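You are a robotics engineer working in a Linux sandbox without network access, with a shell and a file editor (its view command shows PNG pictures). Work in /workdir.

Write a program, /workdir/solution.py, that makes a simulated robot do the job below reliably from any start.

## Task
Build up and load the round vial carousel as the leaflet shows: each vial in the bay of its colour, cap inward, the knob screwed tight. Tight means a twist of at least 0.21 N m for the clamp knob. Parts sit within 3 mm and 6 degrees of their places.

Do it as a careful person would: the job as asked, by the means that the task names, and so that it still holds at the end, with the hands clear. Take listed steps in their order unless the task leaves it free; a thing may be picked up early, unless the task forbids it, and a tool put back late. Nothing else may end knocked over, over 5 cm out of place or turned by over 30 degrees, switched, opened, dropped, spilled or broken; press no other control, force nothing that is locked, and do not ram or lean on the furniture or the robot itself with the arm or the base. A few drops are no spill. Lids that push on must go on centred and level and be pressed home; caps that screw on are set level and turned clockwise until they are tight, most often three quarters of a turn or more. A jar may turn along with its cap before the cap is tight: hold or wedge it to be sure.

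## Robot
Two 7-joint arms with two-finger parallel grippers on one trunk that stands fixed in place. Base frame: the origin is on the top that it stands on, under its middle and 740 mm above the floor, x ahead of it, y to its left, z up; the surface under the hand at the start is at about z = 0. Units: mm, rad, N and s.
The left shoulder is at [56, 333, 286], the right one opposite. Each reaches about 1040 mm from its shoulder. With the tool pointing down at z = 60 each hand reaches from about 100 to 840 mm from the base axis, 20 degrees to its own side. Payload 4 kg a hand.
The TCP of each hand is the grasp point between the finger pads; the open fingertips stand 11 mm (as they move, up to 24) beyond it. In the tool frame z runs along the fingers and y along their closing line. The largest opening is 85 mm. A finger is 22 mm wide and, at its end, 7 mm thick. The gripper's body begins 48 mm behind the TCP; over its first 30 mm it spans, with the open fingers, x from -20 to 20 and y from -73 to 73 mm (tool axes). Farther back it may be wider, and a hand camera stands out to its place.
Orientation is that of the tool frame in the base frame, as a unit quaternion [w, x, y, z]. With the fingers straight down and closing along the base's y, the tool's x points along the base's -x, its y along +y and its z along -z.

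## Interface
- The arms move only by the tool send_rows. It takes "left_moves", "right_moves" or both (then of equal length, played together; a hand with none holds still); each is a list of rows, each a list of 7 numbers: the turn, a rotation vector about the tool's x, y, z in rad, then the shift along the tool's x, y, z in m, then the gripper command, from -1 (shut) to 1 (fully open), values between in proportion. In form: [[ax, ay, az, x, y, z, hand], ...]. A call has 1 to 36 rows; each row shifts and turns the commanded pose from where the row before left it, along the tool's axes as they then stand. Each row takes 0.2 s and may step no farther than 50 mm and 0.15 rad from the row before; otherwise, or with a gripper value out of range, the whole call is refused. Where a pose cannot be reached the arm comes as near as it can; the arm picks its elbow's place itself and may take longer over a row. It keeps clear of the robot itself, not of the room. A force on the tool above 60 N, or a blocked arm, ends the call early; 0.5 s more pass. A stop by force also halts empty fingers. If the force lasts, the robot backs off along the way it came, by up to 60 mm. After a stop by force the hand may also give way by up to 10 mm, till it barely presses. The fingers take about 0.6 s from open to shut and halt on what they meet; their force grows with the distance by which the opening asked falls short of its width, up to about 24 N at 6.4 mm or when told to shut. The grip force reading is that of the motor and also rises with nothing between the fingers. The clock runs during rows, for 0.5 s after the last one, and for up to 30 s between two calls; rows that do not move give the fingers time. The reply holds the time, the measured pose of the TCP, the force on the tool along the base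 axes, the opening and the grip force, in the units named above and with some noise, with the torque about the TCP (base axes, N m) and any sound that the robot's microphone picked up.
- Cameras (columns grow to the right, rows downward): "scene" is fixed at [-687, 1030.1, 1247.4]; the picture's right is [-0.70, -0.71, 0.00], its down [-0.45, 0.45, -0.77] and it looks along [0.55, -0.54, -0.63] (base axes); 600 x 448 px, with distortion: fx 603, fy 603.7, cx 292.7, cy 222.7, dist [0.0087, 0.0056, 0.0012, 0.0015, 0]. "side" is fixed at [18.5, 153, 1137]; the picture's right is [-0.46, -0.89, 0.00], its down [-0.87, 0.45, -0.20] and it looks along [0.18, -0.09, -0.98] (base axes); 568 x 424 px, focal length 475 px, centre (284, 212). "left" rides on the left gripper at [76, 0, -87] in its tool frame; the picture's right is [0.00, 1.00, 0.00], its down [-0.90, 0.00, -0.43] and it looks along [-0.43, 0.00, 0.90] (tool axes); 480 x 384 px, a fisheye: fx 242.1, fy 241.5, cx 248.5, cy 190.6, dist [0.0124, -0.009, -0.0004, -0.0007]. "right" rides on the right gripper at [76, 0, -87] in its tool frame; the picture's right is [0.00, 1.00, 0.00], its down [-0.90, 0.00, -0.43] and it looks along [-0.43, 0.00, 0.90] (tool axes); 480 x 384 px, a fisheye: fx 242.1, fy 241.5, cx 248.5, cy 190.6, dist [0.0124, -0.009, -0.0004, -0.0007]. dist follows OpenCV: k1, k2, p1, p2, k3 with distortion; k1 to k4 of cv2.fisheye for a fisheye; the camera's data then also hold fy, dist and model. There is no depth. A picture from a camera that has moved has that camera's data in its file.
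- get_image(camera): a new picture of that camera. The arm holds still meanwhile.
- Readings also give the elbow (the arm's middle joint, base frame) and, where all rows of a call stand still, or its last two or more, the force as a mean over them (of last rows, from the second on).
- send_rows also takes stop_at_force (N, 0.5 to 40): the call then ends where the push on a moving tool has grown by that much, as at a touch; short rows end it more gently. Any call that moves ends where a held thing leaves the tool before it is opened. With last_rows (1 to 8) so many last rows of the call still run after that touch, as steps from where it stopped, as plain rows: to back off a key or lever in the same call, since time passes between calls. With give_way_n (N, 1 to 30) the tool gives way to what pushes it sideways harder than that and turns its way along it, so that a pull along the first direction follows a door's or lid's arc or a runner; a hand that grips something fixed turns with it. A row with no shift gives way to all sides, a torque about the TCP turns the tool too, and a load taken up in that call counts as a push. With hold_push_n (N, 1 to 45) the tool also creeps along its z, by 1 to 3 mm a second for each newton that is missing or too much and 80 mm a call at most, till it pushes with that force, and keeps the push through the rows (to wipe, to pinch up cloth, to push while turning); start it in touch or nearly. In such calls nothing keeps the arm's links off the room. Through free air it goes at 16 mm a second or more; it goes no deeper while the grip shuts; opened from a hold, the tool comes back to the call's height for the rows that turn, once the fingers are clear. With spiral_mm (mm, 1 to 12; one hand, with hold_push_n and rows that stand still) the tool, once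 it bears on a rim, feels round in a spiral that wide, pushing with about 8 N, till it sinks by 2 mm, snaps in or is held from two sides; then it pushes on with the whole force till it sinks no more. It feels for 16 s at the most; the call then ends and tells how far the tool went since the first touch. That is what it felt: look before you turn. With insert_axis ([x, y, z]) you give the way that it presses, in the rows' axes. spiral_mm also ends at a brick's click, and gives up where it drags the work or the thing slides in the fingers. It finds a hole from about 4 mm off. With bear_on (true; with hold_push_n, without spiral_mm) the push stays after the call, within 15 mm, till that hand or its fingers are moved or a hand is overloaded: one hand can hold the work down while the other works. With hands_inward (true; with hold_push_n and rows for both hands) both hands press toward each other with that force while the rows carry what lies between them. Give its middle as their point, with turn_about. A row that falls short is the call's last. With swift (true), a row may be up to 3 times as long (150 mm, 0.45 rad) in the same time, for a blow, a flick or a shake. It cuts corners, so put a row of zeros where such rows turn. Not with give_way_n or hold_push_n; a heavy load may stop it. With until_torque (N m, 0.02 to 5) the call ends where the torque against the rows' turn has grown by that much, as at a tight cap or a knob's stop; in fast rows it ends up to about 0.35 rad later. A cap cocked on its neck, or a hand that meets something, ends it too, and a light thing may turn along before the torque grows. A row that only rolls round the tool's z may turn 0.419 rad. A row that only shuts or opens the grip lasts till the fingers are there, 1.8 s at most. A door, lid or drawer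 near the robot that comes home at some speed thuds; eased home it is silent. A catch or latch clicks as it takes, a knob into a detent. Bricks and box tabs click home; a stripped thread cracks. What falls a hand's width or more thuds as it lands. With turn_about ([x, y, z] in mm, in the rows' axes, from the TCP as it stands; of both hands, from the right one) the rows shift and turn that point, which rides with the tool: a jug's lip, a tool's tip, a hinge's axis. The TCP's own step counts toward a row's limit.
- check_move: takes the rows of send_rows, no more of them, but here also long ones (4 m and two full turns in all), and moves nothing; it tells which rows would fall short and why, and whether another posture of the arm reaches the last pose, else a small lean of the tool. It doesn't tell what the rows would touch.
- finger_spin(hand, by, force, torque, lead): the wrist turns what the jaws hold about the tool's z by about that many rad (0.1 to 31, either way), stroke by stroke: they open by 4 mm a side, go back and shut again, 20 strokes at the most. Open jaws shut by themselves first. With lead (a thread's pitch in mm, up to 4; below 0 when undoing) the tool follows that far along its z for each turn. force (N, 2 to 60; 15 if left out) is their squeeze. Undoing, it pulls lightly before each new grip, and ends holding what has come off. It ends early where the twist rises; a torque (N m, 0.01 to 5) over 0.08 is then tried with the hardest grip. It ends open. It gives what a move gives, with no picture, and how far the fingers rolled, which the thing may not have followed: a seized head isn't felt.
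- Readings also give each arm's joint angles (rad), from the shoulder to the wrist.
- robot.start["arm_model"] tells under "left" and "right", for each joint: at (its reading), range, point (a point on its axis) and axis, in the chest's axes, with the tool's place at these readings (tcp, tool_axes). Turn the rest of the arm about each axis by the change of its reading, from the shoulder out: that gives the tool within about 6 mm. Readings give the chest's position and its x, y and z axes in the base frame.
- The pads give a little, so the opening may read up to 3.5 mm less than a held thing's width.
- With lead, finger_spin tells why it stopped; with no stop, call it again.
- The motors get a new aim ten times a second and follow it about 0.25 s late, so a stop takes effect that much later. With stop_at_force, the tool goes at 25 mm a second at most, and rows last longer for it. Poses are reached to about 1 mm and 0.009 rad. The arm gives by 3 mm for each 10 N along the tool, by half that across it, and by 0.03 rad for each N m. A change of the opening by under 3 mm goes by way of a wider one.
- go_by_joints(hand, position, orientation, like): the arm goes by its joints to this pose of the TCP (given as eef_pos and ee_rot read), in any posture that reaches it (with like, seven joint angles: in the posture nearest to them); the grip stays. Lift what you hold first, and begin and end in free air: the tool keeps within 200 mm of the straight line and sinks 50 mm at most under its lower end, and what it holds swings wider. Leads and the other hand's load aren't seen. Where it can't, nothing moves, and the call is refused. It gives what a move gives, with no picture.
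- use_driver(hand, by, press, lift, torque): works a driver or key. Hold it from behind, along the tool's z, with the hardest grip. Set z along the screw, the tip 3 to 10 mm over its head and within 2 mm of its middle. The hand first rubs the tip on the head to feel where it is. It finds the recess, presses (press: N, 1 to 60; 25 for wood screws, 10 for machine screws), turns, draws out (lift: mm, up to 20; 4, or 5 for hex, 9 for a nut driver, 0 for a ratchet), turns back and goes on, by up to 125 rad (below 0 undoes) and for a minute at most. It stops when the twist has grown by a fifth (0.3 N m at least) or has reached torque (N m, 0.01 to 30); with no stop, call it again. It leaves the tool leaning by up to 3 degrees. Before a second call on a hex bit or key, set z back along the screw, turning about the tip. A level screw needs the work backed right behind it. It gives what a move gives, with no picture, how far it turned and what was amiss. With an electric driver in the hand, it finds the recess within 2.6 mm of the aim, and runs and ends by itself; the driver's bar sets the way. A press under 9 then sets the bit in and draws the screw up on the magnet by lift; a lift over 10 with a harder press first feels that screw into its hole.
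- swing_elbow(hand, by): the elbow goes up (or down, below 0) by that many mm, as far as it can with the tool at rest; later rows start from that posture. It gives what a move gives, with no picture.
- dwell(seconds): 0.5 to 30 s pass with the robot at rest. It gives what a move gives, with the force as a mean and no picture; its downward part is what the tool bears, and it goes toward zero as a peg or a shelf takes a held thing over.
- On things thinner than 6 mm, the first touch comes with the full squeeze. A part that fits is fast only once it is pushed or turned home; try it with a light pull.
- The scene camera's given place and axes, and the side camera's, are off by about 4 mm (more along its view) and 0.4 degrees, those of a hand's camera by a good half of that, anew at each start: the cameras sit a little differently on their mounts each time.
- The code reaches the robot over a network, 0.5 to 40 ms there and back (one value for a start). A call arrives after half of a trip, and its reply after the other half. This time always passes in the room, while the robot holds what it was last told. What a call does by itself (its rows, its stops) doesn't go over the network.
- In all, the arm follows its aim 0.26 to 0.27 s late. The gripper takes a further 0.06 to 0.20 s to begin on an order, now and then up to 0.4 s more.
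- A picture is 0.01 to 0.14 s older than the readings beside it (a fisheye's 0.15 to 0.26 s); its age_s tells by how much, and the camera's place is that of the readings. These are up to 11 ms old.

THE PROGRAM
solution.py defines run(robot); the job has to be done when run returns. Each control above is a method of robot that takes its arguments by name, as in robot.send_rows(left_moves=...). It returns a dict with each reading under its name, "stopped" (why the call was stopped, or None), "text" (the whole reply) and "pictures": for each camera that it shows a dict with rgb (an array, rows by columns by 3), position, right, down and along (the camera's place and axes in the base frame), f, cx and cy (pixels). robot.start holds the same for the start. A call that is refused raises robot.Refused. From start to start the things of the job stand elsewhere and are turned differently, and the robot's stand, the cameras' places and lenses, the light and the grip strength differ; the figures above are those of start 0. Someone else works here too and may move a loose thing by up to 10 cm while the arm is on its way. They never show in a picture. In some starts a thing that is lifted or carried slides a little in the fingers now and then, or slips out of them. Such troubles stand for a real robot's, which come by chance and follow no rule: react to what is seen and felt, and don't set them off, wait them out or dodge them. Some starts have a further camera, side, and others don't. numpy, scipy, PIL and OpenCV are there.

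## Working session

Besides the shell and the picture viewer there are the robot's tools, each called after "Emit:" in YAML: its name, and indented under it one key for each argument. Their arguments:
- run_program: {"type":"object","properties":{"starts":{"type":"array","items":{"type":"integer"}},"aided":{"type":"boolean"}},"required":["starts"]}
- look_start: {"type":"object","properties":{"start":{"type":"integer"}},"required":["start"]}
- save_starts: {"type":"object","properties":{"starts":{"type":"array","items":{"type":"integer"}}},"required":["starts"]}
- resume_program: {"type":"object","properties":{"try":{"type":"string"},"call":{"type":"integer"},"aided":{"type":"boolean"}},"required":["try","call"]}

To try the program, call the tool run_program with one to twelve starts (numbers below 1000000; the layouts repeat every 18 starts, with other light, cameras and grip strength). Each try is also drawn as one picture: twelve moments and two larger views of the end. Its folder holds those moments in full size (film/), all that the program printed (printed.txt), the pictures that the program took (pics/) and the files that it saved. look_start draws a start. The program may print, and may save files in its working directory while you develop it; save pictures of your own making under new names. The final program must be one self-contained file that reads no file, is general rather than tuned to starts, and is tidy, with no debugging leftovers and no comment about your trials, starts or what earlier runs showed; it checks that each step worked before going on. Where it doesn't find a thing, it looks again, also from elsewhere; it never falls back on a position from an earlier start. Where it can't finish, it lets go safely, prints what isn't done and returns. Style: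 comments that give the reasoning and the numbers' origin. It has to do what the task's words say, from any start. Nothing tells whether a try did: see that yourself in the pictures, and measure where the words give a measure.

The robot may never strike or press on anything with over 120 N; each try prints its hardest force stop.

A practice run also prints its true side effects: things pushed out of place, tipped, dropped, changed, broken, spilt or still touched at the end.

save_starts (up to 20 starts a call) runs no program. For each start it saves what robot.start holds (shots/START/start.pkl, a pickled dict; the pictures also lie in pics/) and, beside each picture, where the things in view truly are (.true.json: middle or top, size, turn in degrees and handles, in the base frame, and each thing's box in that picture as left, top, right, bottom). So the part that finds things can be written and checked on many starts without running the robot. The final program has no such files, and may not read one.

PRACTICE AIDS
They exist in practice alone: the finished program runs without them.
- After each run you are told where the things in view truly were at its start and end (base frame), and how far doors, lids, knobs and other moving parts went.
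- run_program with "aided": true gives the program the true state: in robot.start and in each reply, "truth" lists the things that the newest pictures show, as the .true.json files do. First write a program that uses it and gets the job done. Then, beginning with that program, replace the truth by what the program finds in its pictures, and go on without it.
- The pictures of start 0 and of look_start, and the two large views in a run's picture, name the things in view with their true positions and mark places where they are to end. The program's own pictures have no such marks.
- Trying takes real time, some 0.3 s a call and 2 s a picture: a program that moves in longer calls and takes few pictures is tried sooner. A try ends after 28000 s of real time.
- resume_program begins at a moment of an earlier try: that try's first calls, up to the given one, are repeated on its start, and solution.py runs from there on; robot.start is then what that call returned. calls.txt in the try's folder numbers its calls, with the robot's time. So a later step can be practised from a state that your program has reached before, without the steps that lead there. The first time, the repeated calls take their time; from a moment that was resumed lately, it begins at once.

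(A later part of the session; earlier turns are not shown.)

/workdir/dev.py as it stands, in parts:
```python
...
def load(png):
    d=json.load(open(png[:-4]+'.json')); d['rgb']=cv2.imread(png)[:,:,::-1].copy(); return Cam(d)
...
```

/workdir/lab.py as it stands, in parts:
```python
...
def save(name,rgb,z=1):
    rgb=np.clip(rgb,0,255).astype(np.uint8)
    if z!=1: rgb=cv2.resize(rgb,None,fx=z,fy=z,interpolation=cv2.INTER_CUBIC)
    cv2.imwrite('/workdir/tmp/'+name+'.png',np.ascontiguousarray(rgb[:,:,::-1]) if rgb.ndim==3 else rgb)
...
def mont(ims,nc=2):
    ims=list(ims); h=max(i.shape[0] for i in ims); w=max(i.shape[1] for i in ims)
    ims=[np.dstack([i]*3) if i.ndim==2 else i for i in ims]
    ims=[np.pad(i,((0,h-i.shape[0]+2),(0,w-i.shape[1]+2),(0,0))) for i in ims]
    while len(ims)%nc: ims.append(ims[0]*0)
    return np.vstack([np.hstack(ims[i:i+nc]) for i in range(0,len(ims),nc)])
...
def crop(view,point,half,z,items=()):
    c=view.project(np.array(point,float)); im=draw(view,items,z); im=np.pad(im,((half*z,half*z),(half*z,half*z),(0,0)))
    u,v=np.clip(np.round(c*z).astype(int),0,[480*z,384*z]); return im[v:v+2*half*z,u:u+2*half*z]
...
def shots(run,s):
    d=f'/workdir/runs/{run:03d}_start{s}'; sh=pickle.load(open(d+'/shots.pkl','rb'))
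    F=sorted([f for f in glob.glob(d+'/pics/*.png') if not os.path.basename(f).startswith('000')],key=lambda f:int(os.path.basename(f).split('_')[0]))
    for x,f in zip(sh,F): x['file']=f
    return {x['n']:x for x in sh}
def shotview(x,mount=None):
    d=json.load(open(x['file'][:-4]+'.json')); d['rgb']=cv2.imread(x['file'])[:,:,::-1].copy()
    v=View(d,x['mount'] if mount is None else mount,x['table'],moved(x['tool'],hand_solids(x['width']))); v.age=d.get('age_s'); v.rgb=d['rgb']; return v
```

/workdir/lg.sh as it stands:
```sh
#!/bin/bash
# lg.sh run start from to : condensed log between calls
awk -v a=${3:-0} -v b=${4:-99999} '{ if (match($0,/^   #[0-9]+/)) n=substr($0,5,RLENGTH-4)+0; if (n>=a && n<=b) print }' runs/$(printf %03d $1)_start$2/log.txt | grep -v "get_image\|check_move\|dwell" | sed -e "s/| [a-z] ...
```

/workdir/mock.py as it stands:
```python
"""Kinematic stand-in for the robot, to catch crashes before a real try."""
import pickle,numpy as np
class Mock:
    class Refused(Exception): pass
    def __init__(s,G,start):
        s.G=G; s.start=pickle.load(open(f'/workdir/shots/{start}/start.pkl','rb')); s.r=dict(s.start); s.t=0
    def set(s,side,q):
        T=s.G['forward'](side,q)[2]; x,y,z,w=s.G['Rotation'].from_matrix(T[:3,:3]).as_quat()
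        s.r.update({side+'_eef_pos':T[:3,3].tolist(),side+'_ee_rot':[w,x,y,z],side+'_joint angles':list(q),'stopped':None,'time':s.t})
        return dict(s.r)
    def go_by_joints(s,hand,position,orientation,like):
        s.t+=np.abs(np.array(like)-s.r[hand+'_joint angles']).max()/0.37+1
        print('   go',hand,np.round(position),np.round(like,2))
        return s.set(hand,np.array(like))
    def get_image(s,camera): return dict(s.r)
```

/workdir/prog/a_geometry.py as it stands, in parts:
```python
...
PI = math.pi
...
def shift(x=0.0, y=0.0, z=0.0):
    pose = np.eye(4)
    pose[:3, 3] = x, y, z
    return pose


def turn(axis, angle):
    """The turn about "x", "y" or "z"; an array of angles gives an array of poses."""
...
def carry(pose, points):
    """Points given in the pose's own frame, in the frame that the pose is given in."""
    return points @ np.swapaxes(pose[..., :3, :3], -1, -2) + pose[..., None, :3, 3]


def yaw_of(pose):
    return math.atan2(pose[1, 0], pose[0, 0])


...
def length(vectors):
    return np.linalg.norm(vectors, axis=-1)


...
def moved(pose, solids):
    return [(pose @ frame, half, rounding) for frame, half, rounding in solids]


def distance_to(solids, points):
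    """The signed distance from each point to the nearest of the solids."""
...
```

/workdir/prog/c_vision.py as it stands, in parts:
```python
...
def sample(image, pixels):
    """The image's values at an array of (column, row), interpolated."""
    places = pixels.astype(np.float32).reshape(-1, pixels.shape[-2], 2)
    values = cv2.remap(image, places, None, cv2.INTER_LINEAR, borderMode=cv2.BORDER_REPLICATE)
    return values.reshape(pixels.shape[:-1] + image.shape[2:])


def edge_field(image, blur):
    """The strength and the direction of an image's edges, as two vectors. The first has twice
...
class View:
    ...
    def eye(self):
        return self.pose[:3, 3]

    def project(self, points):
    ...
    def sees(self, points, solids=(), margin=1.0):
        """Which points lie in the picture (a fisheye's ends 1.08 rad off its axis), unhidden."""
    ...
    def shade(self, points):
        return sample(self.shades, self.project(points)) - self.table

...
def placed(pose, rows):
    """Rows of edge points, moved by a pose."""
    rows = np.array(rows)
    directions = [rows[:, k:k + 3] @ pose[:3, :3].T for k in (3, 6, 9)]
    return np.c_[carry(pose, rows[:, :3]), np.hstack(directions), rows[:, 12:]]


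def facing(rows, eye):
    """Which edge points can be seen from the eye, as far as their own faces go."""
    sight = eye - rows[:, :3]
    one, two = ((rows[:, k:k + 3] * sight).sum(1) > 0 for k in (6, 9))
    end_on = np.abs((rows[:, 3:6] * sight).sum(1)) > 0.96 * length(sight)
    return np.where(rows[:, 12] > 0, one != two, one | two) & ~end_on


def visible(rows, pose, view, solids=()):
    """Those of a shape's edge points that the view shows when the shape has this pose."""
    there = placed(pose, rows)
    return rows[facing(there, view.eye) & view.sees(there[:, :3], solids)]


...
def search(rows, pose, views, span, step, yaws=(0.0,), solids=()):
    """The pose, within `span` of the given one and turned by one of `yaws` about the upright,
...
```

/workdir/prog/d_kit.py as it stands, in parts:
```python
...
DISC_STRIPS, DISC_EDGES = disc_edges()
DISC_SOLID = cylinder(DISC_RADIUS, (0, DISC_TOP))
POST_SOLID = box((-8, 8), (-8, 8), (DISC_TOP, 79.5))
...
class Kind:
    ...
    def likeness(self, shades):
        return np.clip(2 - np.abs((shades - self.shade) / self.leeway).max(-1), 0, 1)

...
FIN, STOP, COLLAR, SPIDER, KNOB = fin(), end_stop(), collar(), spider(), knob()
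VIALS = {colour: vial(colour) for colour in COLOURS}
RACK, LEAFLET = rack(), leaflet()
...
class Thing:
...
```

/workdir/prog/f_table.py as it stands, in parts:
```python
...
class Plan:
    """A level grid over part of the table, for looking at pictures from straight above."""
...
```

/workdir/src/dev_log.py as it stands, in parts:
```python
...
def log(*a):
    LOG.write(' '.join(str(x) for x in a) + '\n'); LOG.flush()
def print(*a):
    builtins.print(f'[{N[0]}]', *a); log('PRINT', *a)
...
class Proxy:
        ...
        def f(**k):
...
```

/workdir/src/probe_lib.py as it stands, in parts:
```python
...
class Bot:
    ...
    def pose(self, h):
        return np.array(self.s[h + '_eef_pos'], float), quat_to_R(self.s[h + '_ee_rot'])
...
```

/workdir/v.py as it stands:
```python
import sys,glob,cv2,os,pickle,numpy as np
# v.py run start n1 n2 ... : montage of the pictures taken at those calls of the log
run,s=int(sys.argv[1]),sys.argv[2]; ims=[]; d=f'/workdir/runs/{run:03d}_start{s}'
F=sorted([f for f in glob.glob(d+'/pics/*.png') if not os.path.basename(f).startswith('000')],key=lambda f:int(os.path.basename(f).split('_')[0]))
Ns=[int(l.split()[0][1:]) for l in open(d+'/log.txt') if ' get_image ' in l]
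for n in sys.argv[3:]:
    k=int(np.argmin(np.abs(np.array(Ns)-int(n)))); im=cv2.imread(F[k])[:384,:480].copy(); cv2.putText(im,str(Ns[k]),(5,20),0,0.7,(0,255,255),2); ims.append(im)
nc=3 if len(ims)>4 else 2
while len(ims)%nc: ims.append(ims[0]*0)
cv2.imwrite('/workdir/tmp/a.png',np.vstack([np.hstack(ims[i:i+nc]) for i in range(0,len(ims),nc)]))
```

```bash
cd /workdir; for s in 0 1 2 4 5 6 7 9 10 11 13 14; do echo "== $s"; grep -a "PRINT\|DROP" runs/019_start$s/log.txt | grep -v "go_by_joints was refused" | cut -c1-250; grep -a "finger_spin" runs/019_start$s/log.txt | tail -1 | sed -e 's/.*lead/lead/' | cut -c1-260; done
```

```text
== 0
lead': 1.25} p[350.8  64.3  97.8] F[ 0.1  0.2 -0.2] T[-2. -3.  3.] w48.5 g0.0 | fingers rolled: 6.946 | strokes: 5 | stopped: the twist at the wrist rose to the torque asked for
== 1
lead': 1.25} p[353.1  64.   99.4] F[ 1.4  0.6 -0.7] T[-1. -1.  5.] w47.0 g0.1 | fingers rolled: 10.978 | strokes: 6 | stopped: the twist at the wrist rose to the torque asked for
== 2
PRINT Trouble: the end stop was no longer in its place
lead': 1.25} p[350.8 164.4 100. ] F[ 0.3 -0.2  1. ] T[-1.  0.  0.] w47.1 g0.1 | fingers rolled: 7.4 | strokes: 5 | stopped: the twist at the wrist rose to the torque asked for
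== 4
lead': 1.25} p[352.5  63.7  98.7] F[-0.3  1.1  0.1] T[3. 2. 0.] w47.2 g0.1 | fingers rolled: 6.946 | strokes: 5 | stopped: the twist at the wrist rose to the torque asked for
== 5
PRINT Trouble: the left arm did not arrive: stopped (left hand): the held thing left the tool; the commanded pose is now the measured one
DROP [('bay fin', [392.0, 339.0, 16.0], -92.0, 90), ('orange cap vial', [341.0, -221.0, 27.0], -172.0, 90), ('purple cap vial', [240.0, -235.0, 27.0], 8.0, 90), ('teal cap vial', [391.0, -215.0, 27.0], -172.0, 90), ('pink cap vial', [289.0, -228.0, 2
PRINT Trouble: the fin slipped out of the fingers
PRINT Trouble: the left arm did not arrive: stopped (left hand): the held thing left the tool; the commanded pose is now the measured one
DROP [('bay fin', [366.0, 327.0, 18.0], -106.0, 85), ('bay fin', [393.0, 339.0, 16.0], -92.0, 90), ('orange cap vial', [341.0, -221.0, 27.0], -172.0, 90), ('purple cap vial', [240.0, -235.0, 27.0], 8.0, 90), ('teal cap vial', [391.0, -215.0, 27.0], -
PRINT Trouble: the fin slipped out of the fingers
PRINT Trouble: the left arm did not arrive: stopped (left hand): the held thing left the tool; the commanded pose is now the measured one
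DROP [('bay fin', [315.0, -34.0, 38.0], -92.0, 5), ('bay fin', [451.0, 26.0, 38.0], -2.0, 5), ('bay fin', [366.0, 327.0, 18.0], -106.0, 85), ('bay fin', [383.0, -37.0, 38.0], -92.0, 5), ('bay fin', [393.0, 339.0, 16.0], -92.0, 90), ('bay fin', [453.0
PRINT Trouble: the spider slipped out of the fingers
PRINT Trouble: the knob would not go in
lead': 1.25} p[352.3  63.6  96.9] F[-0.3  0.5  0.5] T[-2.  1.  0.] w47.2 g0.0 | fingers rolled: 10.978 | strokes: 6 | stopped: the twist at the wrist rose to the torque asked for
== 6
PRINT Trouble: the left arm did not arrive: stopped (left hand): the held thing left the tool; the commanded pose is now the measured one
DROP [('bay fin', [440.0, 351.0, 22.0], -91.0, 3), ('orange cap vial', [335.0, -267.0, 27.0], -176.0, 90), ('purple cap vial', [233.0, -274.0, 27.0], 4.0, 90), ('teal cap vial', [385.0, -264.0, 27.0], -176.0, 90), ('pink cap vial', [283.0, -271.0, 27
PRINT Trouble: the fin slipped out of the fingers
PRINT Trouble: the right arm did not arrive: stopped (right hand): the held thing left the tool; the commanded pose is now the measured one
DROP [('bay fin', [306.0, 353.0, 22.0], -91.0, 7), ('orange cap vial', [335.0, -267.0, 27.0], -176.0, 90), ('purple cap vial', [233.0, -274.0, 27.0], 4.0, 90), ('teal cap vial', [385.0, -264.0, 27.0], -176.0, 90), ('pink cap vial', [283.0, -271.0, 27
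PRINT Trouble: the fin slipped out of the fingers
lead': 1.25} p[351.3  63.3  97.6] F[-0.2 -0.3  0.8] T[-3. -2. -1.] w47.4 g0.1 | fingers rolled: 11.414 | strokes: 6 | stopped: the twist at the wrist rose to the torque asked for
== 7
DROP [('bay fin', [370.0, 457.0, 22.0], -90.0, 5), ('orange cap vial', [290.0, -63.0, 27.0], -172.0, 90), ('purple cap vial', [189.0, -78.0, 27.0], 8.0, 90), ('teal cap vial', [339.0, -56.0, 27.0], -172.0, 90), ('pink cap vial', [238.0, -71.0, 27.0],
PRINT Trouble: the fin slipped out of the fingers
PRINT Trouble: the left arm did not arrive: stopped (left hand): the held thing left the tool; the commanded pose is now the measured one
DROP [('bay fin', [319.0, 261.0, 38.0], 90.0, 5), ('bay fin', [319.0, 63.0, 38.0], -90.0, 5), ('bay fin', [370.0, 457.0, 22.0], -90.0, 5), ('orange cap vial', [290.0, -63.0, 27.0], -172.0, 90), ('purple cap vial', [189.0, -78.0, 27.0], 8.0, 90), ('te
PRINT Trouble: the end stop slipped out of the fingers
PRINT Trouble: the collar would not go in
lead': 1.25} p[349.6 163.1  98.6] F[ 0.2  0.2 -0.7] T[-1.  0. -2.] w47.9 g0.0 | fingers rolled: 7.383 | strokes: 5 | stopped: the twist at the wrist rose to the torque asked for
== 9
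lead': 1.25} p[352.2  64.2  99. ] F[-0.1  0.5 -0.2] T[ 1.  2. -3.] w47.1 g0.0 | fingers rolled: 10.996 | strokes: 6 | stopped: the twist at the wrist rose to the torque asked for
== 10
PRINT Trouble: the end stop at the orange bay would not go in
PRINT Trouble: the collar would not go in
lead': 1.25} p[351.9 161.7  98.1] F[ 1.3 -0.3 -0.5] T[-1.  2.  1.] w46.0 g0.0 | fingers rolled: 7.4 | strokes: 5 | stopped: the twist at the wrist rose to the torque asked for
== 11
lead': 1.25} p[351.3 264.2  98.2] F[-0.7 -0.2 -0.1] T[ 1. -3.  1.] w47.2 g0.1 | fingers rolled: 8.308 | strokes: 5 | stopped: the twist at the wrist rose to the torque asked for
== 13
PRINT Trouble: the fingers did not close on the spider
PRINT Trouble: the spider was no longer in its place
lead': 1.25} p[351.   62.5  97.9] F[-1.5 -0.3 -0.3] T[-2.  0.  0.] w47.7 g0.2 | fingers rolled: 6.946 | strokes: 5 | stopped: the twist at the wrist rose to the torque asked for
== 14
PRINT Trouble: the left arm did not arrive: stopped (left hand): the held thing left the tool; the commanded pose is now the measured one
DROP [('bay fin', [429.0, 236.0, 2.0], -87.0, 90), ('orange cap vial', [267.0, -281.0, 27.0], 171.0, 90), ('purple cap vial', [166.0, -266.0, 27.0], -8.0, 90), ('teal cap vial', [316.0, -288.0, 27.0], 171.0, 90), ('pink cap vial', [215.0, -273.0, 27.
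PRINT Trouble: the fin slipped out of the fingers
PRINT Trouble: the end stop at the pink bay would not go in
lead': 1.25} p[352.6  63.6 102. ] F[-1.   0.2  0.2] T[-5.  2.  2.] w46.8 g0.0 | fingers rolled: 11.886 | strokes: 6 | stopped: the twist at the wrist rose to the torque asked for
```

```bash
cd /workdir; for s in 2 5 6 7 14 0; do echo "== $s"; grep -a "HELD" runs/019_start$s/log.txt | tr -s ' ' | cut -c6-80 | tr '\n' ';'; echo; done; ls runs/019_start5
```

```text
== 2
 fin off [ 0.4 0.1 -0. ] tilt 0 yaw 0; fin off [ 0.8 -0.4 0.2] tilt 0 yaw 0; fin off [ 0.8 0.4 -0.2] tilt 0 yaw 0; fin off [ 0.7 0.2 -0.1] tilt 0 yaw 0; fin off [ 1.5 0.2 -0.1] tilt 0 yaw 0; fin off [ 1.6 -0.1 0.6] tilt 0 yaw 0; fin off [ 2.5 -0.1 0.4] tilt 0 yaw 0; fin off [2.2 0.1 0.6] tilt 0 yaw 0; end stop off [0.4 0.3 1. ] tilt 0 yaw 0; end stop off [-1. 0.3 -0.3] tilt 0 yaw 0; end stop off [ 1.3 -0.1 -0.9] tilt 1 yaw 0; end stop off [-3.2 -0.3 -0.1] tilt 1 yaw 0; purple vial off [ 0.8 -0.2 0.1] tilt 90 yaw 89; teal vial off [ 0.2 0.5 -0. ] tilt 90 yaw 1; pink vial off [0.8 0.3 0.3] tilt 90 yaw 88; orange vial off [ 0.1 -0.1 0. ] tilt 90 yaw 0;
== 5
 fin off [-0.4 0.6 0.4] tilt 0 yaw 0; fin off [-0.9 0.1 -0.1] tilt 0 yaw 0; fin off [1. 0.2 0.3] tilt 0 yaw 89; fin off [ 0.5 -0.2 -0.1] tilt 0 yaw 0; fin off [ 1.6 -0.3 -0.7] tilt 0 yaw 0; fin off [ 1.8 -0.2 0.4] tilt 0 yaw 0; end stop off [ 0.9 0.3 -0. ] tilt 0 yaw 0; end stop off [-1.8 -0.1 0.1] tilt 0 yaw 0; end stop off [ 0.5 -0.3 -3.4] tilt 0 yaw 0; end stop off [-0.7 0.5 0.2] tilt 0 yaw 0; purple vial off [-0.1 0.5 -0.1] tilt 90 yaw 4; teal vial off [-1.6 0.1 -0.1] tilt 90 yaw 76; pink vial off [-0.2 -0.4 -0. ] tilt 90 yaw 87; orange vial off [-0.4 0.3 -0.2] tilt 90 yaw 2;
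== 6
 fin off [-0.2 -0.5 0.1] tilt 0 yaw 0; fin off [-0.1 0.2 0.1] tilt 1 yaw 0; fin off [-0.1 0.1 -0.2] tilt 0 yaw 0; fin off [-0.3 0.4 0.1] tilt 0 yaw 0; fin off [0.3 0.4 0.3] tilt 0 yaw 0; fin off [ 0.2 -0.5 0.3] tilt 0 yaw 0; fin off [ 0.4 -0.1 0.1] tilt 0 yaw 0; end stop off [-2.5 -0.2 0.6] tilt 1 yaw 0; end stop off [ 2.7 0.4 -0.1] tilt 0 yaw 0; end stop off [-1.5 -0.4 0.5] tilt 1 yaw 0; end stop off [1.6 0. 0.5] tilt 0 yaw 0; purple vial off [-0.8 0.6 0.9] tilt 90 yaw 1; teal vial off [-1.8 0.4 -0.1] tilt 90 yaw 89; pink vial off [-1. 0.2 0.2] tilt 90 yaw 3; orange vial off [-1.3 0.3 0.1] tilt 90 yaw 0;
== 7
 fin off [ 0.7 -0.3 -0.2] tilt 0 yaw 0; fin off [ 0.5 0.1 -0.1] tilt 0 yaw 0; fin off [ 0.5 -0.3 0. ] tilt 0 yaw 0; fin off [ 0.8 -0.4 -0.3] tilt 0 yaw 0; fin off [-0.1 -0.3 -6. ] tilt 1 yaw 0; fin off [ 1.2 -0.1 0.4] tilt 0 yaw 0; fin off [ 0.7 -0.2 -2.1] tilt 0 yaw 0; end stop off [-2.1 -0.2 -0.1] tilt 1 yaw 0; end stop off [-1.5 -0.4 -0.1] tilt 0 yaw 0; end stop off [ 0.1 -0.1 -4.1] tilt 1 yaw 0; purple vial off [ 0.6 -0.5 0.4] tilt 90 yaw 89; teal vial off [ 0.2 0.5 -0. ] tilt 90 yaw 0; pink vial off [0.2 0.4 0.5] tilt 90 yaw 2; orange vial off [0.3 0.3 0.4] tilt 90 yaw 0;
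== 14
 fin off [-0.3 -0.6 0.1] tilt 0 yaw 0; fin off [-0.5 0.2 -0. ] tilt 0 yaw 0; fin off [-0.1 -0.2 0.6] tilt 0 yaw 0; fin off [-0.3 -0. 0.1] tilt 0 yaw 0; fin off [-0.2 -0.2 0.3] tilt 0 yaw 0; fin off [0.5 0.2 0.7] tilt 0 yaw 0; fin off [ 0.5 0.2 -0.2] tilt 0 yaw 0; end stop off [ 2.3 -0.2 -0.2] tilt 0 yaw 0; end stop off [ 1.8 0.2 -1.3] tilt 0 yaw 0; end stop off [-0.1 0.4 -0.3] tilt 0 yaw 0; end stop off [-2. -0.2 0.2] tilt 0 yaw 0; end stop off [-1.8 -0.5 -0.8] tilt 1 yaw 0; end stop off [-1.8 0.6 -0. ] tilt 0 yaw 0; end stop off [-0.5 0.4 0.5] tilt 0 yaw 0; purple vial off [-1.2 -0.3 -1.9] tilt 90 yaw 2; teal vial off [-1.5 0. -0.1] tilt 90 yaw 88; pink vial off [-1.8 0.1 -0.1] tilt 90 yaw 88; orange vial off [-1.5 -0.2 0.3] tilt 90 yaw 81;
== 0
 fin off [-0. 0.2 0.2] tilt 0 yaw 0; fin off [-0.2 0.4 -0.3] tilt 0 yaw 0; fin off [-0.1 0.5 0.5] tilt 0 yaw 0; fin off [-0.1 0.2 -0.4] tilt 0 yaw 0; fin off [-0.5 0.4 0.1] tilt 0 yaw 0; fin off [-0.3 0.1 -0.4] tilt 0 yaw 0; fin off [ 1. -0.3 0. ] tilt 0 yaw 0; fin off [-0.1 0.3 -0. ] tilt 0 yaw 0; end stop off [ 2.2 -0.1 -0. ] tilt 0 yaw 0; end stop off [-1.3 0.3 -0.3] tilt 0 yaw 0; end stop off [-3.8 0. -0.3] tilt 0 yaw 0; end stop off [-1.6 -0.5 0.2] tilt 0 yaw 0; end stop off [-1.7 0.4 -0.5] tilt 5 yaw 0; purple vial off [-0.3 0.4 -0.1] tilt 90 yaw 3; teal vial off [-1.6 0.4 -0.1] tilt 90 yaw 1; pink vial off [-1.5 -0.1 0.4] tilt 90 yaw 88; orange vial off [-0.7 0.4 -0.2] tilt 90 yaw 88;
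calls.txt
film
film.png
log.txt
pics
printed.txt
shots.pkl
solution.py
states.pkl
```

```bash
cd /workdir; for s in 5 6 7 14; do echo "== $s"; grep -a -n "left the tool\|DROP" runs/019_start$s/log.txt | grep -av PRINT | cut -c1-170; done; W=170 ./lg.sh 19 5 0 9999 | grep -a -B7 -A1 "PRINT Trouble: the left arm did not" | cut -c1-170 | head -60
```

```text
== 5
117:   #96 t190 go_by_joints {} p[409.5 335.5 103.5] F[ 0.5 -0.5 -0.4] T[1. 2. 1.] w0.1 g30.4 | stopped (left hand): the held thing left the tool; the commanded pose is n
128:DROP [('bay fin', [392.0, 339.0, 16.0], -92.0, 90), ('orange cap vial', [341.0, -221.0, 27.0], -172.0, 90), ('purple cap vial', [240.0, -235.0, 27.0], 8.0, 90), ('tea
193:   #148 t302 go_by_joints {} p[366.4 316.2 108.9] F[ 0.5 -0.1  0.6] T[ 0. -3.  0.] w0.1 g31.0 | stopped (left hand): the held thing left the tool; the commanded pose 
204:DROP [('bay fin', [366.0, 327.0, 18.0], -106.0, 85), ('bay fin', [393.0, 339.0, 16.0], -92.0, 90), ('orange cap vial', [341.0, -221.0, 27.0], -172.0, 90), ('purple ca
814:   #573 t1068 go_by_joints {} p[353.7  63.7 121.1] F[ 0.3  0.2 -1.3] T[ 1.  2. -1.] w0.1 g28.6 | stopped (left hand): the held thing left the tool; the commanded pose
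825:DROP [('bay fin', [315.0, -34.0, 38.0], -92.0, 5), ('bay fin', [451.0, 26.0, 38.0], -2.0, 5), ('bay fin', [366.0, 327.0, 18.0], -106.0, 85), ('bay fin', [383.0, -37.0
== 6
178:   #133 t256 go_by_joints {} p[440.2 348.9 103.2] F[-0.2  0.1 -0.3] T[ 1. -4.  1.] w0.0 g32.0 | stopped (left hand): the held thing left the tool; the commanded pose 
189:DROP [('bay fin', [440.0, 351.0, 22.0], -91.0, 3), ('orange cap vial', [335.0, -267.0, 27.0], -176.0, 90), ('purple cap vial', [233.0, -274.0, 27.0], 4.0, 90), ('teal
358:   #258 t488 go_by_joints {} p[304.5 347.5 103. ] F[-0.7  0.3 -1.6] T[ 0.  1. -5.] w0.0 g32.2 | stopped (right hand): the held thing left the tool; the commanded pose
369:DROP [('bay fin', [306.0, 353.0, 22.0], -91.0, 7), ('orange cap vial', [335.0, -267.0, 27.0], -176.0, 90), ('purple cap vial', [233.0, -274.0, 27.0], 4.0, 90), ('teal
== 7
200:   #147 t284 send_rows {'left_moves': 5} p[369.9 454.  102.8] F[0.  0.2 0.5] T[ 0.  0. -2.] w0.0 g25.8 | left joints allow a turn about the tool's z of: [5.585, -3.14
210:DROP [('bay fin', [370.0, 457.0, 22.0], -90.0, 5), ('orange cap vial', [290.0, -63.0, 27.0], -172.0, 90), ('purple cap vial', [189.0, -78.0, 27.0], 8.0, 90), ('teal c
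418:   #296 t537 go_by_joints {} p[551.8 398.9 154.5] F[ 0.4  0.8 -0.4] T[ 0.  0. -2.] w0.0 g26.2 | heard: thud | stopped (left hand): the held thing left the tool; the c
429:DROP [('bay fin', [319.0, 261.0, 38.0], 90.0, 5), ('bay fin', [319.0, 63.0, 38.0], -90.0, 5), ('bay fin', [370.0, 457.0, 22.0], -90.0, 5), ('orange cap vial', [290.0,
== 14
116:   #94 t190 go_by_joints {} p[382.5  66.5 144.3] F[ 0.6 -0.1  0.6] T[-6.  4. -1.] w0.0 g35.6 | heard: thud | stopped (left hand): the held thing left the tool; the co
127:DROP [('bay fin', [429.0, 236.0, 2.0], -87.0, 90), ('orange cap vial', [267.0, -281.0, 27.0], 171.0, 90), ('purple cap vial', [166.0, -266.0, 27.0], -8.0, 90), ('teal
 #89 t181 {L4} p[409.5 336. 73.1] F[-0.1 -0.3 -0.2] T[ 1. 3. -1.] w17.0 g0.1
< locate fin [409.7 337.9 5. -92.1] = ([409.8 337.8 5. -92.2] 0.81)
 #92 t184 {L9, f6} p[409.6 335.1 41.9] F[-0.4 -0.2 -0.8] T[ 0. -1. -1.] w17.0 g0.1
 #93 t186 {L3} p[409.3 335.1 41.9] F[-1. -0.9 1.1] T[2. 5. 5.] w3.2 g33.4
 #94 t187 {L4} p[409. 335.7 55.2] F[ 0.1 -0.5 -0.4] T[ 0. -2. 0.] w3.2 g32.5
 #95 t188 {L5} p[409.4 335.7 103.7] F[-0.7 0.2 -0.5] T[2. 1. 1.] w0.4 g2.1
 #96 t190 go p[409.5 335.5 103.5] F[ 0.5 -0.5 -0.4] T[1. 2. 1.] w0.1 g30.4 | stopped the held thing left the tool
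PRINT Trouble: the left arm did not arrive: stopped the held thing left the tool
 #97 t201 go p[421.9 356.8 168. ] F[-0.3 0. -0.9] T[-1. 3. 3.] w0.1 g30.6
--
< locate fin [342.2 340. 5. -92.2] = ([342.1 340.1 5. -92.1] 0.81)
 #144 t292 {L9, f6} p[342.7 338.6 41.7] F[ 0.6 0.4 -0.5] T[ 0. -1. 1.] w16.6 g0.0
 #145 t294 {L3} p[342.2 338.7 41.5] F[-1.6 0. 0.1] T[ 1. 3. -3.] w2.7 g33.2
 #146 t295 {L4} p[343.3 338. 53.4] F[-0.3 -0.6 -1.3] T[ 1. 0. -2.] w2.7 g32.9
 #147 t296 {L5} p[341.3 337. 104.1] F[ 0.3 -1. 0.1] T[-3. 0. -1.] w2.7 g32.7
> fit left fin at the purple bay 0.00
 #148 t302 go p[366.4 316.2 108.9] F[ 0.5 -0.1 0.6] T[ 0. -3. 0.] w0.1 g31.0 | stopped the held thing left the tool
PRINT Trouble: the left arm did not arrive: stopped the held thing left the tool
 #149 t310 go p[366.7 340.2 167.9] F[-0.5 -0.5 0. ] T[ 1. -1. 1.] w0.1 g30.6
--
 #568 t1058 {L6, f6} p[ 477.7 -203.3 27.7] F[-0.2 -0.5 -0.2] T[-1. -1. -2.] w44.8 g0.0
 #569 t1059 {L3} p[ 478.2 -204. 28.6] F[0.3 0.1 0.1] T[-5. -4. 4.] w30.0 g37.6
 #570 t1061 {L4} p[ 477.7 -204.4 39.8] F[ 0.1 -0.5 -1.7] T[ 1. 0. -2.] w30.0 g38.1
 #571 t1062 {L5} p[ 478.1 -203.1 94.6] F[-0.1 0. -1.6] T[ 1. -3. 0.] w30.0 g37.9
> fit left spider 0.00
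 #572 t1067 go p[353.1 64.2 180.4] F[-0.5 0.5 -0.6] T[-1. 1. -2.] w30.0 g37.5
 #573 t1068 go p[353.7 63.7 121.1] F[ 0.3 0.2 -1.3] T[ 1. 2. -1.] w0.1 g28.6 | stopped the held thing left the tool
PRINT Trouble: the left arm did not arrive: stopped the held thing left the tool
 #574 t1069 go p[378.2 63.6 168.1] F[-1. 0.1 0.7] T[ 1. 3. -1.] w0.1 g28.9
```

```bash
cd /workdir; grep -a " get_image " runs/019_start5/log.txt | awk '{print $1}' | tr '\n' ' ' | cut -c1-900; python3 v.py 19 5 99 102 151 154 576 579; cp tmp/a.png tmp/b.png; grep -a " get_image " runs/019_start14/log.txt | awk '{print $1}' | tr '\n' ' ' | cut -c1-300;
```

```text
#5 #8 #11 #14 #17 #20 #23 #29 #32 #35 #38 #41 #44 #47 #51 #55 #62 #83 #87 #91 #99 #102 #105 #109 #113 #120 #135 #139 #143 #151 #154 #157 #164 #168 #176 #189 #193 #197 #205 #218 #222 #226 #233 #252 #256 #260 #267 #282 #286 #290 #297 #314 #318 #322 #329 #345 #352 #356 #363 #377 #381 #385 #393 #409 #413 #417 #425 #440 #444 #448 #456 #466 #470 #474 #481 #493 #497 #501 #509 #525 #529 #533 #541 #549 #559 #563 #567 #576 #579 #582 #586 #590 #606 #610 #618 #624 #641 #645 #653 #672 
#5 #8 #11 #14 #17 #20 #23 #29 #32 #35 #38 #41 #44 #47 #51 #55 #62 #81 #85 #89 #97 #100 #103 #107 #111 #118 #133 #137 #141 #148 #163 #167 #171 #179 #194 #203 #207 #214 #229 #233 #237 #244 #259 #263 #267 #275 #290 #294 #298 #305 #322 #348 #352 #359 #371 #375 #379 #386 #402 #423 #427 #431 #438 #452 #45
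```

View /workdir/tmp/b.png

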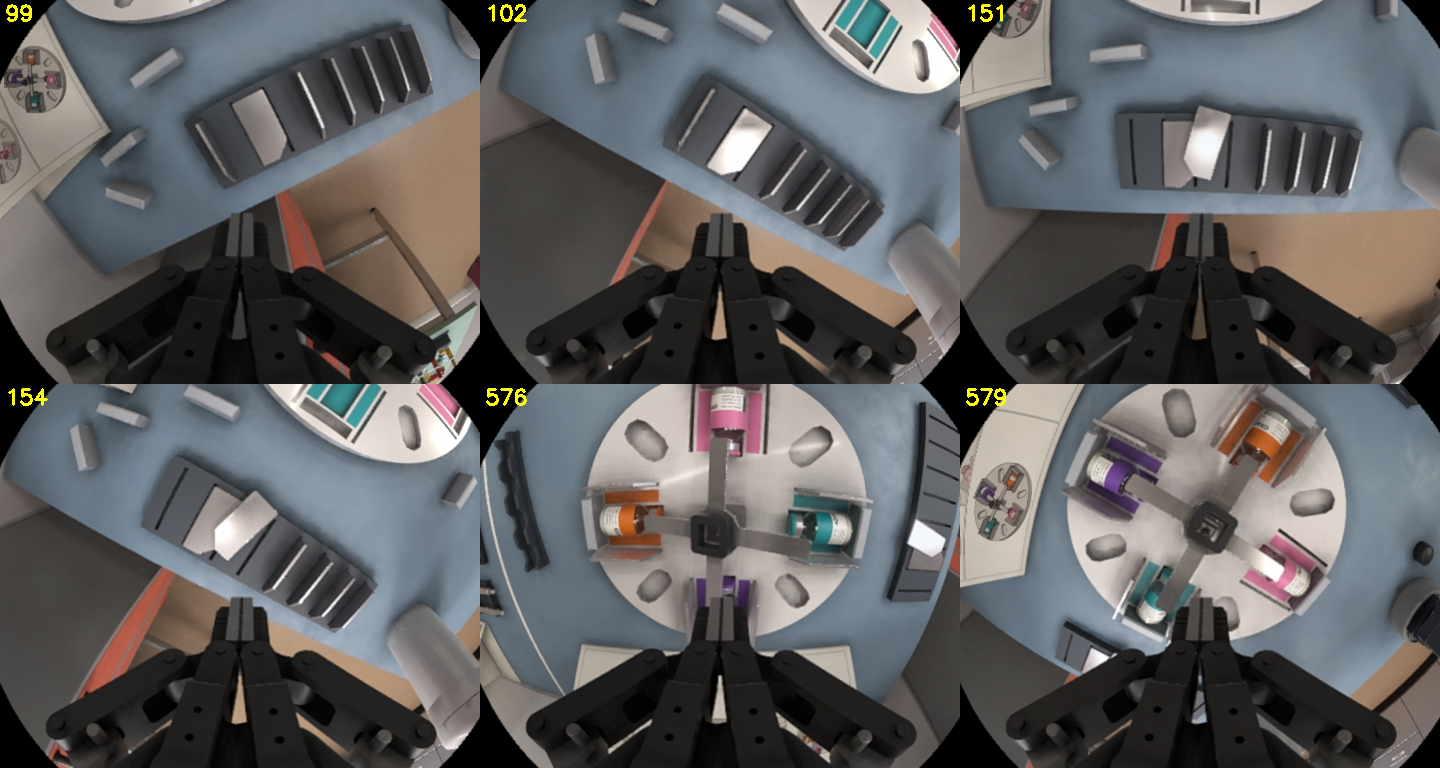

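```bash
cd /workdir; cp -r prog tmp/prog_019; cat > drops.py <<'E'
from lab import *
import re,ast
KINDS={k.name:k for k in [FIN,STOP,COLLAR,SPIDER,KNOB,RACK,LEAFLET,*VIALS.values()]}
def cases019():
    out=[]
    for s in (5,6,7,14):
        d=f'/workdir/runs/019_start{s}'; S=shots(19,s); ST=pickle.load(open(d+'/states.pkl','rb')); n=0; last=None
        for l in open(d+'/log.txt',errors='ignore'):
            if l.startswith('   #'): n=int(l.split()[0][1:])
            if l.startswith('STATE'): last=l; ns=int(l.split()[1])
            if l.startswith('DROP'):
                name=re.search(r'Move\(([a-z ]+)\[([^\]]*)\]',last); kind=KINDS[name[1]]; was=np.array(name[2].split(),float)
                st=ST[ns]; T=[Thing(KINDS[a],p,k) for a,p,k in st['things']]
                T=[t for t in T if not(t.kind is kind and length(t.pose[:3,3]-was[:3])<1)]
                ks=[k for k in S if k<=n][-3:]
                out.append(dict(s=s,n=n,kind=kind,things=T,disc=st['disc'],fixed=st['fixed'],views=[shotview(S[k]) for k in ks],truth=S[ks[-1]]['truth'],drop=ast.literal_eval(l[5:])))
    return out
if __name__=='__main__':
    C=cases019(); ims=[]
    for c in C:
        print(c['s'],c['n'],c['kind'].name,[v.eye for v in c['views']]); ims.append(c['views'][0].image)
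    save('a',mont(ims,3)); print(C[0]['truth'][0])
E
python3 drops.py
```

```text
5 105 fin [array([381.4 , 293.51, 255.27]), array([432.61, 289.06, 255.29]), array([439.28, 378.68, 254.9 ])]
5 157 fin [array([364.15, 264.39, 254.8 ]), array([389.4 , 269.58, 254.58]), array([396.48, 359.27, 255.  ])]
5 582 spider [array([302.81,  67.26, 254.69]), array([377.01,  17.18, 255.1 ]), array([383.97, 106.77, 254.6 ])]
6 142 fin [array([414.46, 302.46, 255.41]), array([466.39, 303.54, 255.41]), array([465.33, 394.15, 255.  ])]
6 267 fin [array([304.77, 161.2 , 181.83]), array([367.78, 239.94, 228.92]), array([330.86, 393.06, 255.46])]
7 156 fin [array([318.78, 453.44, 250.55]), array([415.44, 479.97, 250.95]), array([396.34, 498.82, 250.35])]
7 305 end stop [array([552.76, 347.47, 250.85]), array([578.07, 354.43, 251.25]), array([578.35, 444.52, 250.85])]
14 103 fin [array([380.33,  16.06, 255.32]), array([405.64,  22.  , 255.01]), array([408.98, 108.34, 255.43])]
{'name': 'bay fin', 'centre': [205.0, 345.0, 22.0], 'size': [72.0, 3.0, 34.0], 'yaw': -92.0, 'tilt': 0, 'foot_top_z': [5.0, 39.0]}
```

View /workdir/tmp/a.png

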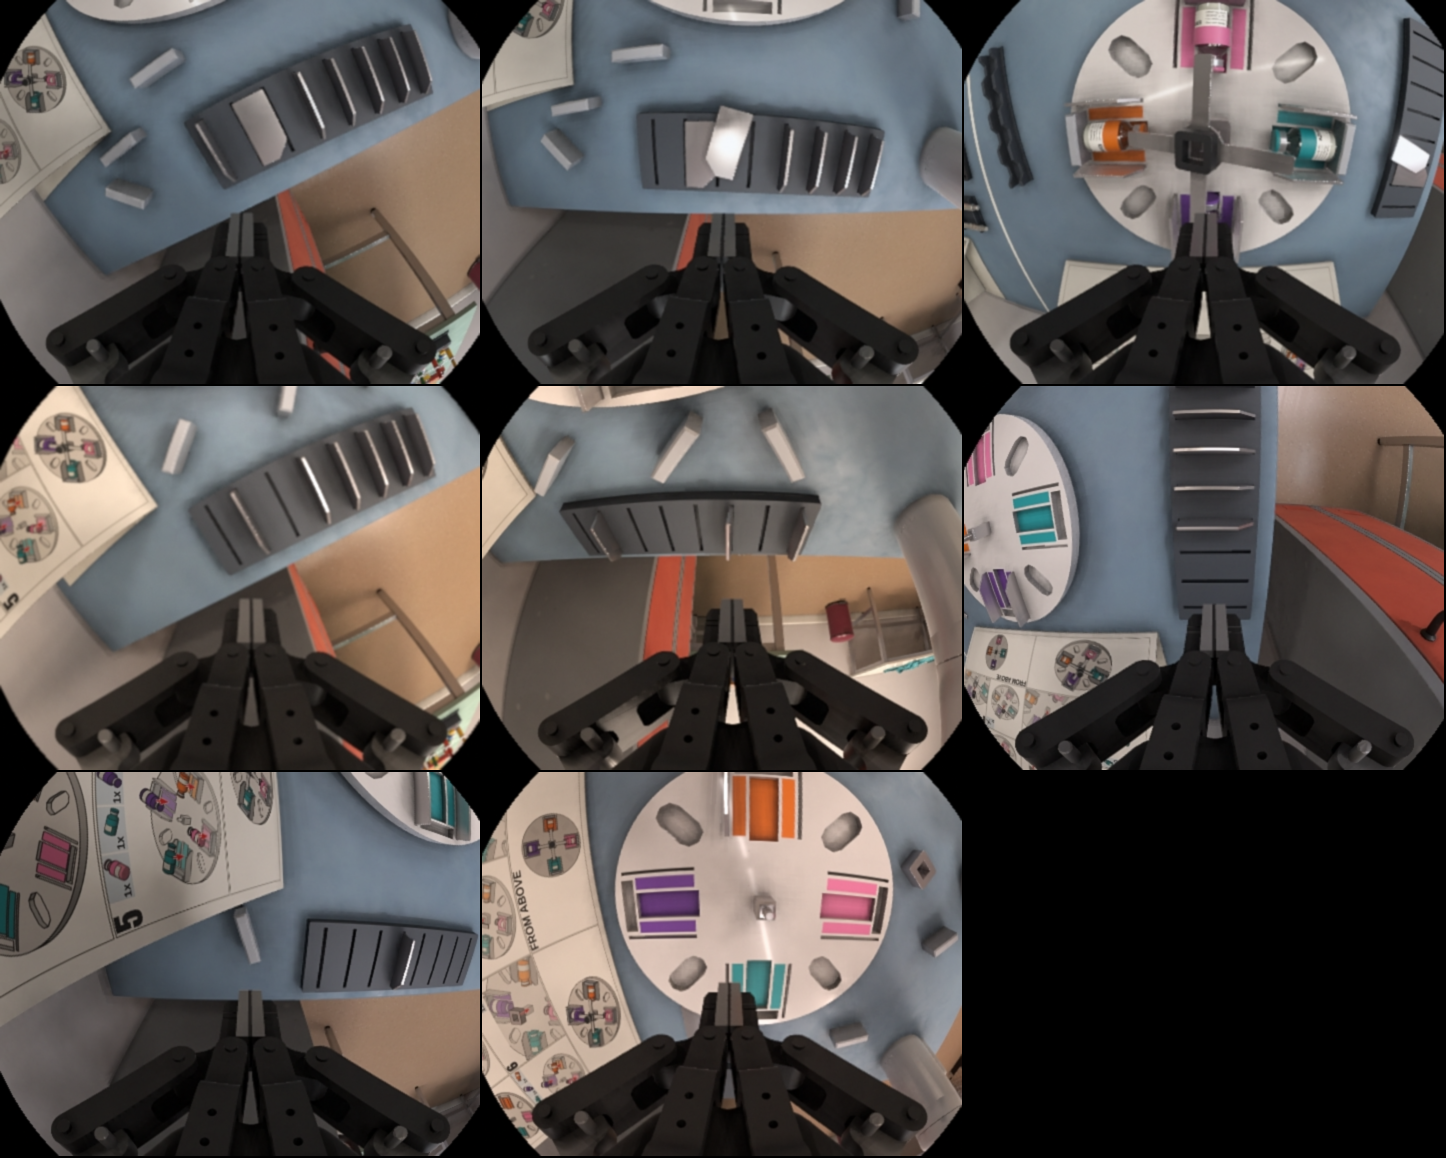

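```bash
cd /workdir; cat > t20.py <<'E'
from drops import *
LAYER, BINS = 6.0, 12

def evidence(kind, views, plan, levels, known, solids):
    """For each place over the plan: how well the views agree on an edge in each of 12 directions (and on the kind's shade)."""
    angles = np.arange(BINS) * 2 * PI / BINS
    directions = np.array([np.cos(angles), np.sin(angles)], np.float32)
    fresh = []
    for view in views:
        mask = np.ones(view.image.shape[:2], np.float32)
        rows = visible(known, np.eye(4), view, solids)
        ends = view.project(rows[:, None, :3] + rows[:, None, 3:6] * [[-2.5], [2.5]])
        cv2.polylines(mask, np.round(ends).astype(np.int32), False, 0.4, 3)
        fresh.append(mask)
    volume = []
    for z in levels:
        places, layers = plan.at(z), []
        for view, mask in zip(views, fresh):
            pixels = view.project(places)
            field = edge_field(sample(view.image, pixels), 0.6)[..., :2] * sample(mask, pixels)[..., None]
            layer = np.dstack([cv2.dilate(np.maximum(field @ directions, 0), np.ones((3, 3))), kind.likeness(view.shade(places))])[::2, ::2]
            seen = view.sees(places[::2, ::2], margin=3)
            layers.append(np.where(seen[..., None], layer, 0.3))
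        layers = np.sort(layers, 0)
        volume.append(layers[:(len(views) + 1) // 2].mean(0) * (distance_to(solids, places[::2, ::2]) > -LAYER / 2)[..., None])
    return np.moveaxis(np.array(volume), -1, 0)

def attitudes(kind, step):
    reach = length(kind.edges[:, :2]).max()
    out = []
    for tilt in np.arange(13) * PI / 12:
        count = max(1, 4 * round(6 * math.sin(tilt)))
        for way in np.arange(count) * 2 * PI / count:
            if way < 2 * PI / kind.ways - 1e-6:
                out.append(turn("y", tilt) @ turn("z", way))
    return out, np.linspace(0, 2 * PI, math.ceil(2 * PI * reach / step / 1.5), endpoint=False)

def propose_fallen(kind, views, plan, known, solids, count):
    step = 2 * plan.step
    levels = np.arange(3.0, 100, LAYER)
    t = time.time()
    volume = evidence(kind, views, plan, levels, known, solids)
    centre = shift(z=-kind.height / 2)
    edges = placed(centre, np.unique(kind.edges, axis=0))
    core = np.array(kind.patch) * (1, 1, 0)
    pad = np.ceil((length(edges[:, :3]).max()) / np.array([LAYER, step, step])).astype(int) + 1
    shape = volume.shape[1:]
    volume = np.pad(np.round(volume * 100).astype(np.int16), [(0, 0)] + [(p, p) for p in pad])
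    full = volume.shape[1:]; strides = np.array([full[1] * full[2], full[2], 1])
    volume = volume.reshape(BINS + 1, -1); first = pad @ strides; size = volume.shape[1] - 2 * first
    t1 = time.time()
    tilts, yaws = attitudes(kind, step); found = []
    for tilt in tilts:
        rows = placed(tilt, edges); low = rows[:, 2].min()
        rows = rows[facing(rows, np.array([0, 0, 400.0])) & (np.abs(rows[:, 5]) < 0.8)]
        total = len(rows)
        rows = rows[np.linspace(0, total - 1, min(total, 40)).astype(int)]
        inner = carry(tilt, core[::len(core) // 6])
        pts = np.r_[rows[:, :3], inner, inner]
        spun = carry(turn("z", yaws), pts)
        offs = np.round(spun[..., [2, 0, 1]] / [LAYER, step, step]).astype(int) @ strides + first
        bins = np.round((np.arctan2(rows[:, 4], -rows[:, 3]) - yaws[:, None]) / PI * BINS).astype(int) % BINS
        bins = np.c_[bins, np.full((len(yaws), 2 * len(inner)), BINS)]
        lowest = max(0, int((-low - levels[0] - 1) / LAYER)) * strides[0]
        for yaw, bs, os_ in zip(yaws, bins, offs):
            score = np.zeros(size - lowest, np.int16)
            for b, o in zip(bs, os_):
                score += volume[b, o + lowest:o + size]
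            at = score.argmax()
            z, x, y = np.array(np.unravel_index(at + lowest + first, full)) - pad
            found.append((score[at] / len(bs), shift(*plan.corner + step * np.array([x, y]), levels[0] + LAYER * z) @ turn("z", yaw) @ tilt @ centre))
    found.sort(key=lambda f: -f[0]); out = []
    corners = kind.edges[::len(kind.edges) // 12, :3]
    for score, pose in found:
        if all(length(carry(pose, corners) - carry(o, corners)).mean() > 8 for _, o in out):
            out.append((score, pose))
            if len(out) == count: break
    print('   volume %.1fs search %.1fs n=%d' % (t1 - t, time.time() - t1, len(found)))
    return out

def desc(kind, p):
    c = (p @ [0, 0, kind.height / 2, 1])[:3]
    return f'{c} yaw {np.degrees(yaw_of(p)):.0f} tilt {np.degrees(np.arccos(np.clip(p[2,2],-1,1))):.0f}'
if __name__=='__main__':
  C=cases019(); ims=[]
  for c,near in zip(C,[(409,335),(366,316),(353,63),(440,349),(304,347),(370,454),(551,398),(400,200)]):
    kind=c['kind']; T=c['things']
    for t in T: 
        if t.seat is not None: t.seat=True
    solids=c['fixed']+moved(c['disc'],[DISC_SOLID,POST_SOLID])+[s for t in T for s in t.solids()]
    known=np.vstack([placed(c['disc'],DISC_EDGES)]+[placed(t.pose,t.kind.edges) for t in T])
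    plan=Plan((near[0]-120,near[0]+120),(near[1]-120,near[1]+120),1.5)
    print(c['s'],c['n'],kind.name,[d[1:] for d in c['drop'] if 'vial' not in d[0] and length(np.array(d[1][:2])-near)<120])
    P=propose_fallen(kind,c['views'],plan,known,solids,12)
    for s,p in P[:6]: print('    %.0f'%s,desc(kind,p))
    ims.append(crop(c['views'][-1],P[0][1][:3,3],80,2,[(kind.edges,P[0][1])]))
  save('a',mont(ims,4))
E
python3 t20.py
```

```text
5 105 fin [([392.0, 339.0, 16.0], -92.0, 90)]
   volume 1.5s search 4.3s n=9486
    86 [391. 338.  15.] yaw -94 tilt 90
    81 [394. 338.  21.] yaw -94 tilt 90
    80 [391. 338.  15.] yaw 90 tilt 105
    80 [391. 338.  15.] yaw 86 tilt 105
    80 [391. 338.  15.] yaw -90 tilt 105
    79 [394. 338.  21.] yaw -86 tilt 60
5 157 fin [([366.0, 327.0, 18.0], -106.0, 85), ([393.0, 339.0, 16.0], -92.0, 90)]
   volume 1.4s search 4.5s n=9486
    83 [345. 340.  15.] yaw -92 tilt 0
    83 [348. 334.  21.] yaw -85 tilt 150
    83 [348. 334.  21.] yaw -85 tilt 165
    83 [354. 331.  15.] yaw -106 tilt 0
    82 [345. 337.  15.] yaw 85 tilt 0
    82 [360. 340.  33.] yaw -102 tilt 60
5 582 spider [([315.0, -34.0, 38.0], -92.0, 5), ([451.0, 26.0, 38.0], -2.0, 5), ([383.0, -37.0, 38.0], -92.0, 5), ([453.0, 94.0, 38.0], -2.0, 5)]
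   volume 1.4s search 1.9s n=4800
    100 [299. 102.  33.] yaw 180 tilt 180
    100 [296. 108.  33.] yaw -173 tilt 180
    100 [311. 111.  33.] yaw -169 tilt 180
    100 [338. 111.  33.] yaw -166 tilt 180
    100 [353. 117.  33.] yaw -162 tilt 180
    100 [350.  60.  33.] yaw -158 tilt 180
6 142 fin [([440.0, 351.0, 22.0], -91.0, 3)]
   volume 1.3s search 4.5s n=9486
    82 [440. 337.  21.] yaw 88 tilt 15
    81 [440. 349.  15.] yaw 92 tilt 0
    81 [440. 349.  15.] yaw -92 tilt 0
    81 [440. 349.  15.] yaw -88 tilt 180
    81 [440. 349.  15.] yaw 88 tilt 180
    80 [440. 340.  27.] yaw 88 tilt 30
6 267 fin [([306.0, 353.0, 22.0], -91.0, 7)]
   volume 1.3s search 4.3s n=9486
    78 [310. 350.  21.] yaw -92 tilt 0
    78 [310. 344.  21.] yaw -85 tilt 150
    77 [310. 347.  15.] yaw 88 tilt 180
    77 [310. 347.  21.] yaw -95 tilt 15
    77 [307. 341.  21.] yaw 88 tilt 15
    77 [310. 347.  15.] yaw 85 tilt 0
7 156 fin [([370.0, 457.0, 22.0], -90.0, 5)]
   volume 1.4s search 4.5s n=9486
    82 [370. 442.  21.] yaw 88 tilt 15
    82 [370. 457.  21.] yaw 88 tilt 180
    82 [370. 457.  21.] yaw -92 tilt 0
    81 [370. 454.  21.] yaw 92 tilt 0
    81 [370. 457.  21.] yaw -95 tilt 180
    81 [370. 454.  21.] yaw -92 tilt 165
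7 305 end stop []
   volume 1.4s search 1.7s n=3478
    79 [554. 428.  15.] yaw 107 tilt 0
    78 [554. 425.  21.] yaw -73 tilt 180
    78 [554. 425.  21.] yaw 107 tilt 15
    78 [554. 425.  21.] yaw 102 tilt 180
    78 [554. 428.  15.] yaw -78 tilt 0
    76 [551. 431.  21.] yaw -73 tilt 150
14 103 fin [([429.0, 236.0, 2.0], -87.0, 90)]
   volume 1.3s search 4.2s n=9486
    74 [448.  92.  33.] yaw 180 tilt 180
    70 [448.  92.  33.] yaw -176 tilt 0
    69 [448. 107.  39.] yaw -1 tilt 105
    67 [451. 110.  39.] yaw -175 tilt 105
    65 [448. 107.  45.] yaw -173 tilt 105
    65 [448.  92.  33.] yaw 4 tilt 180
```

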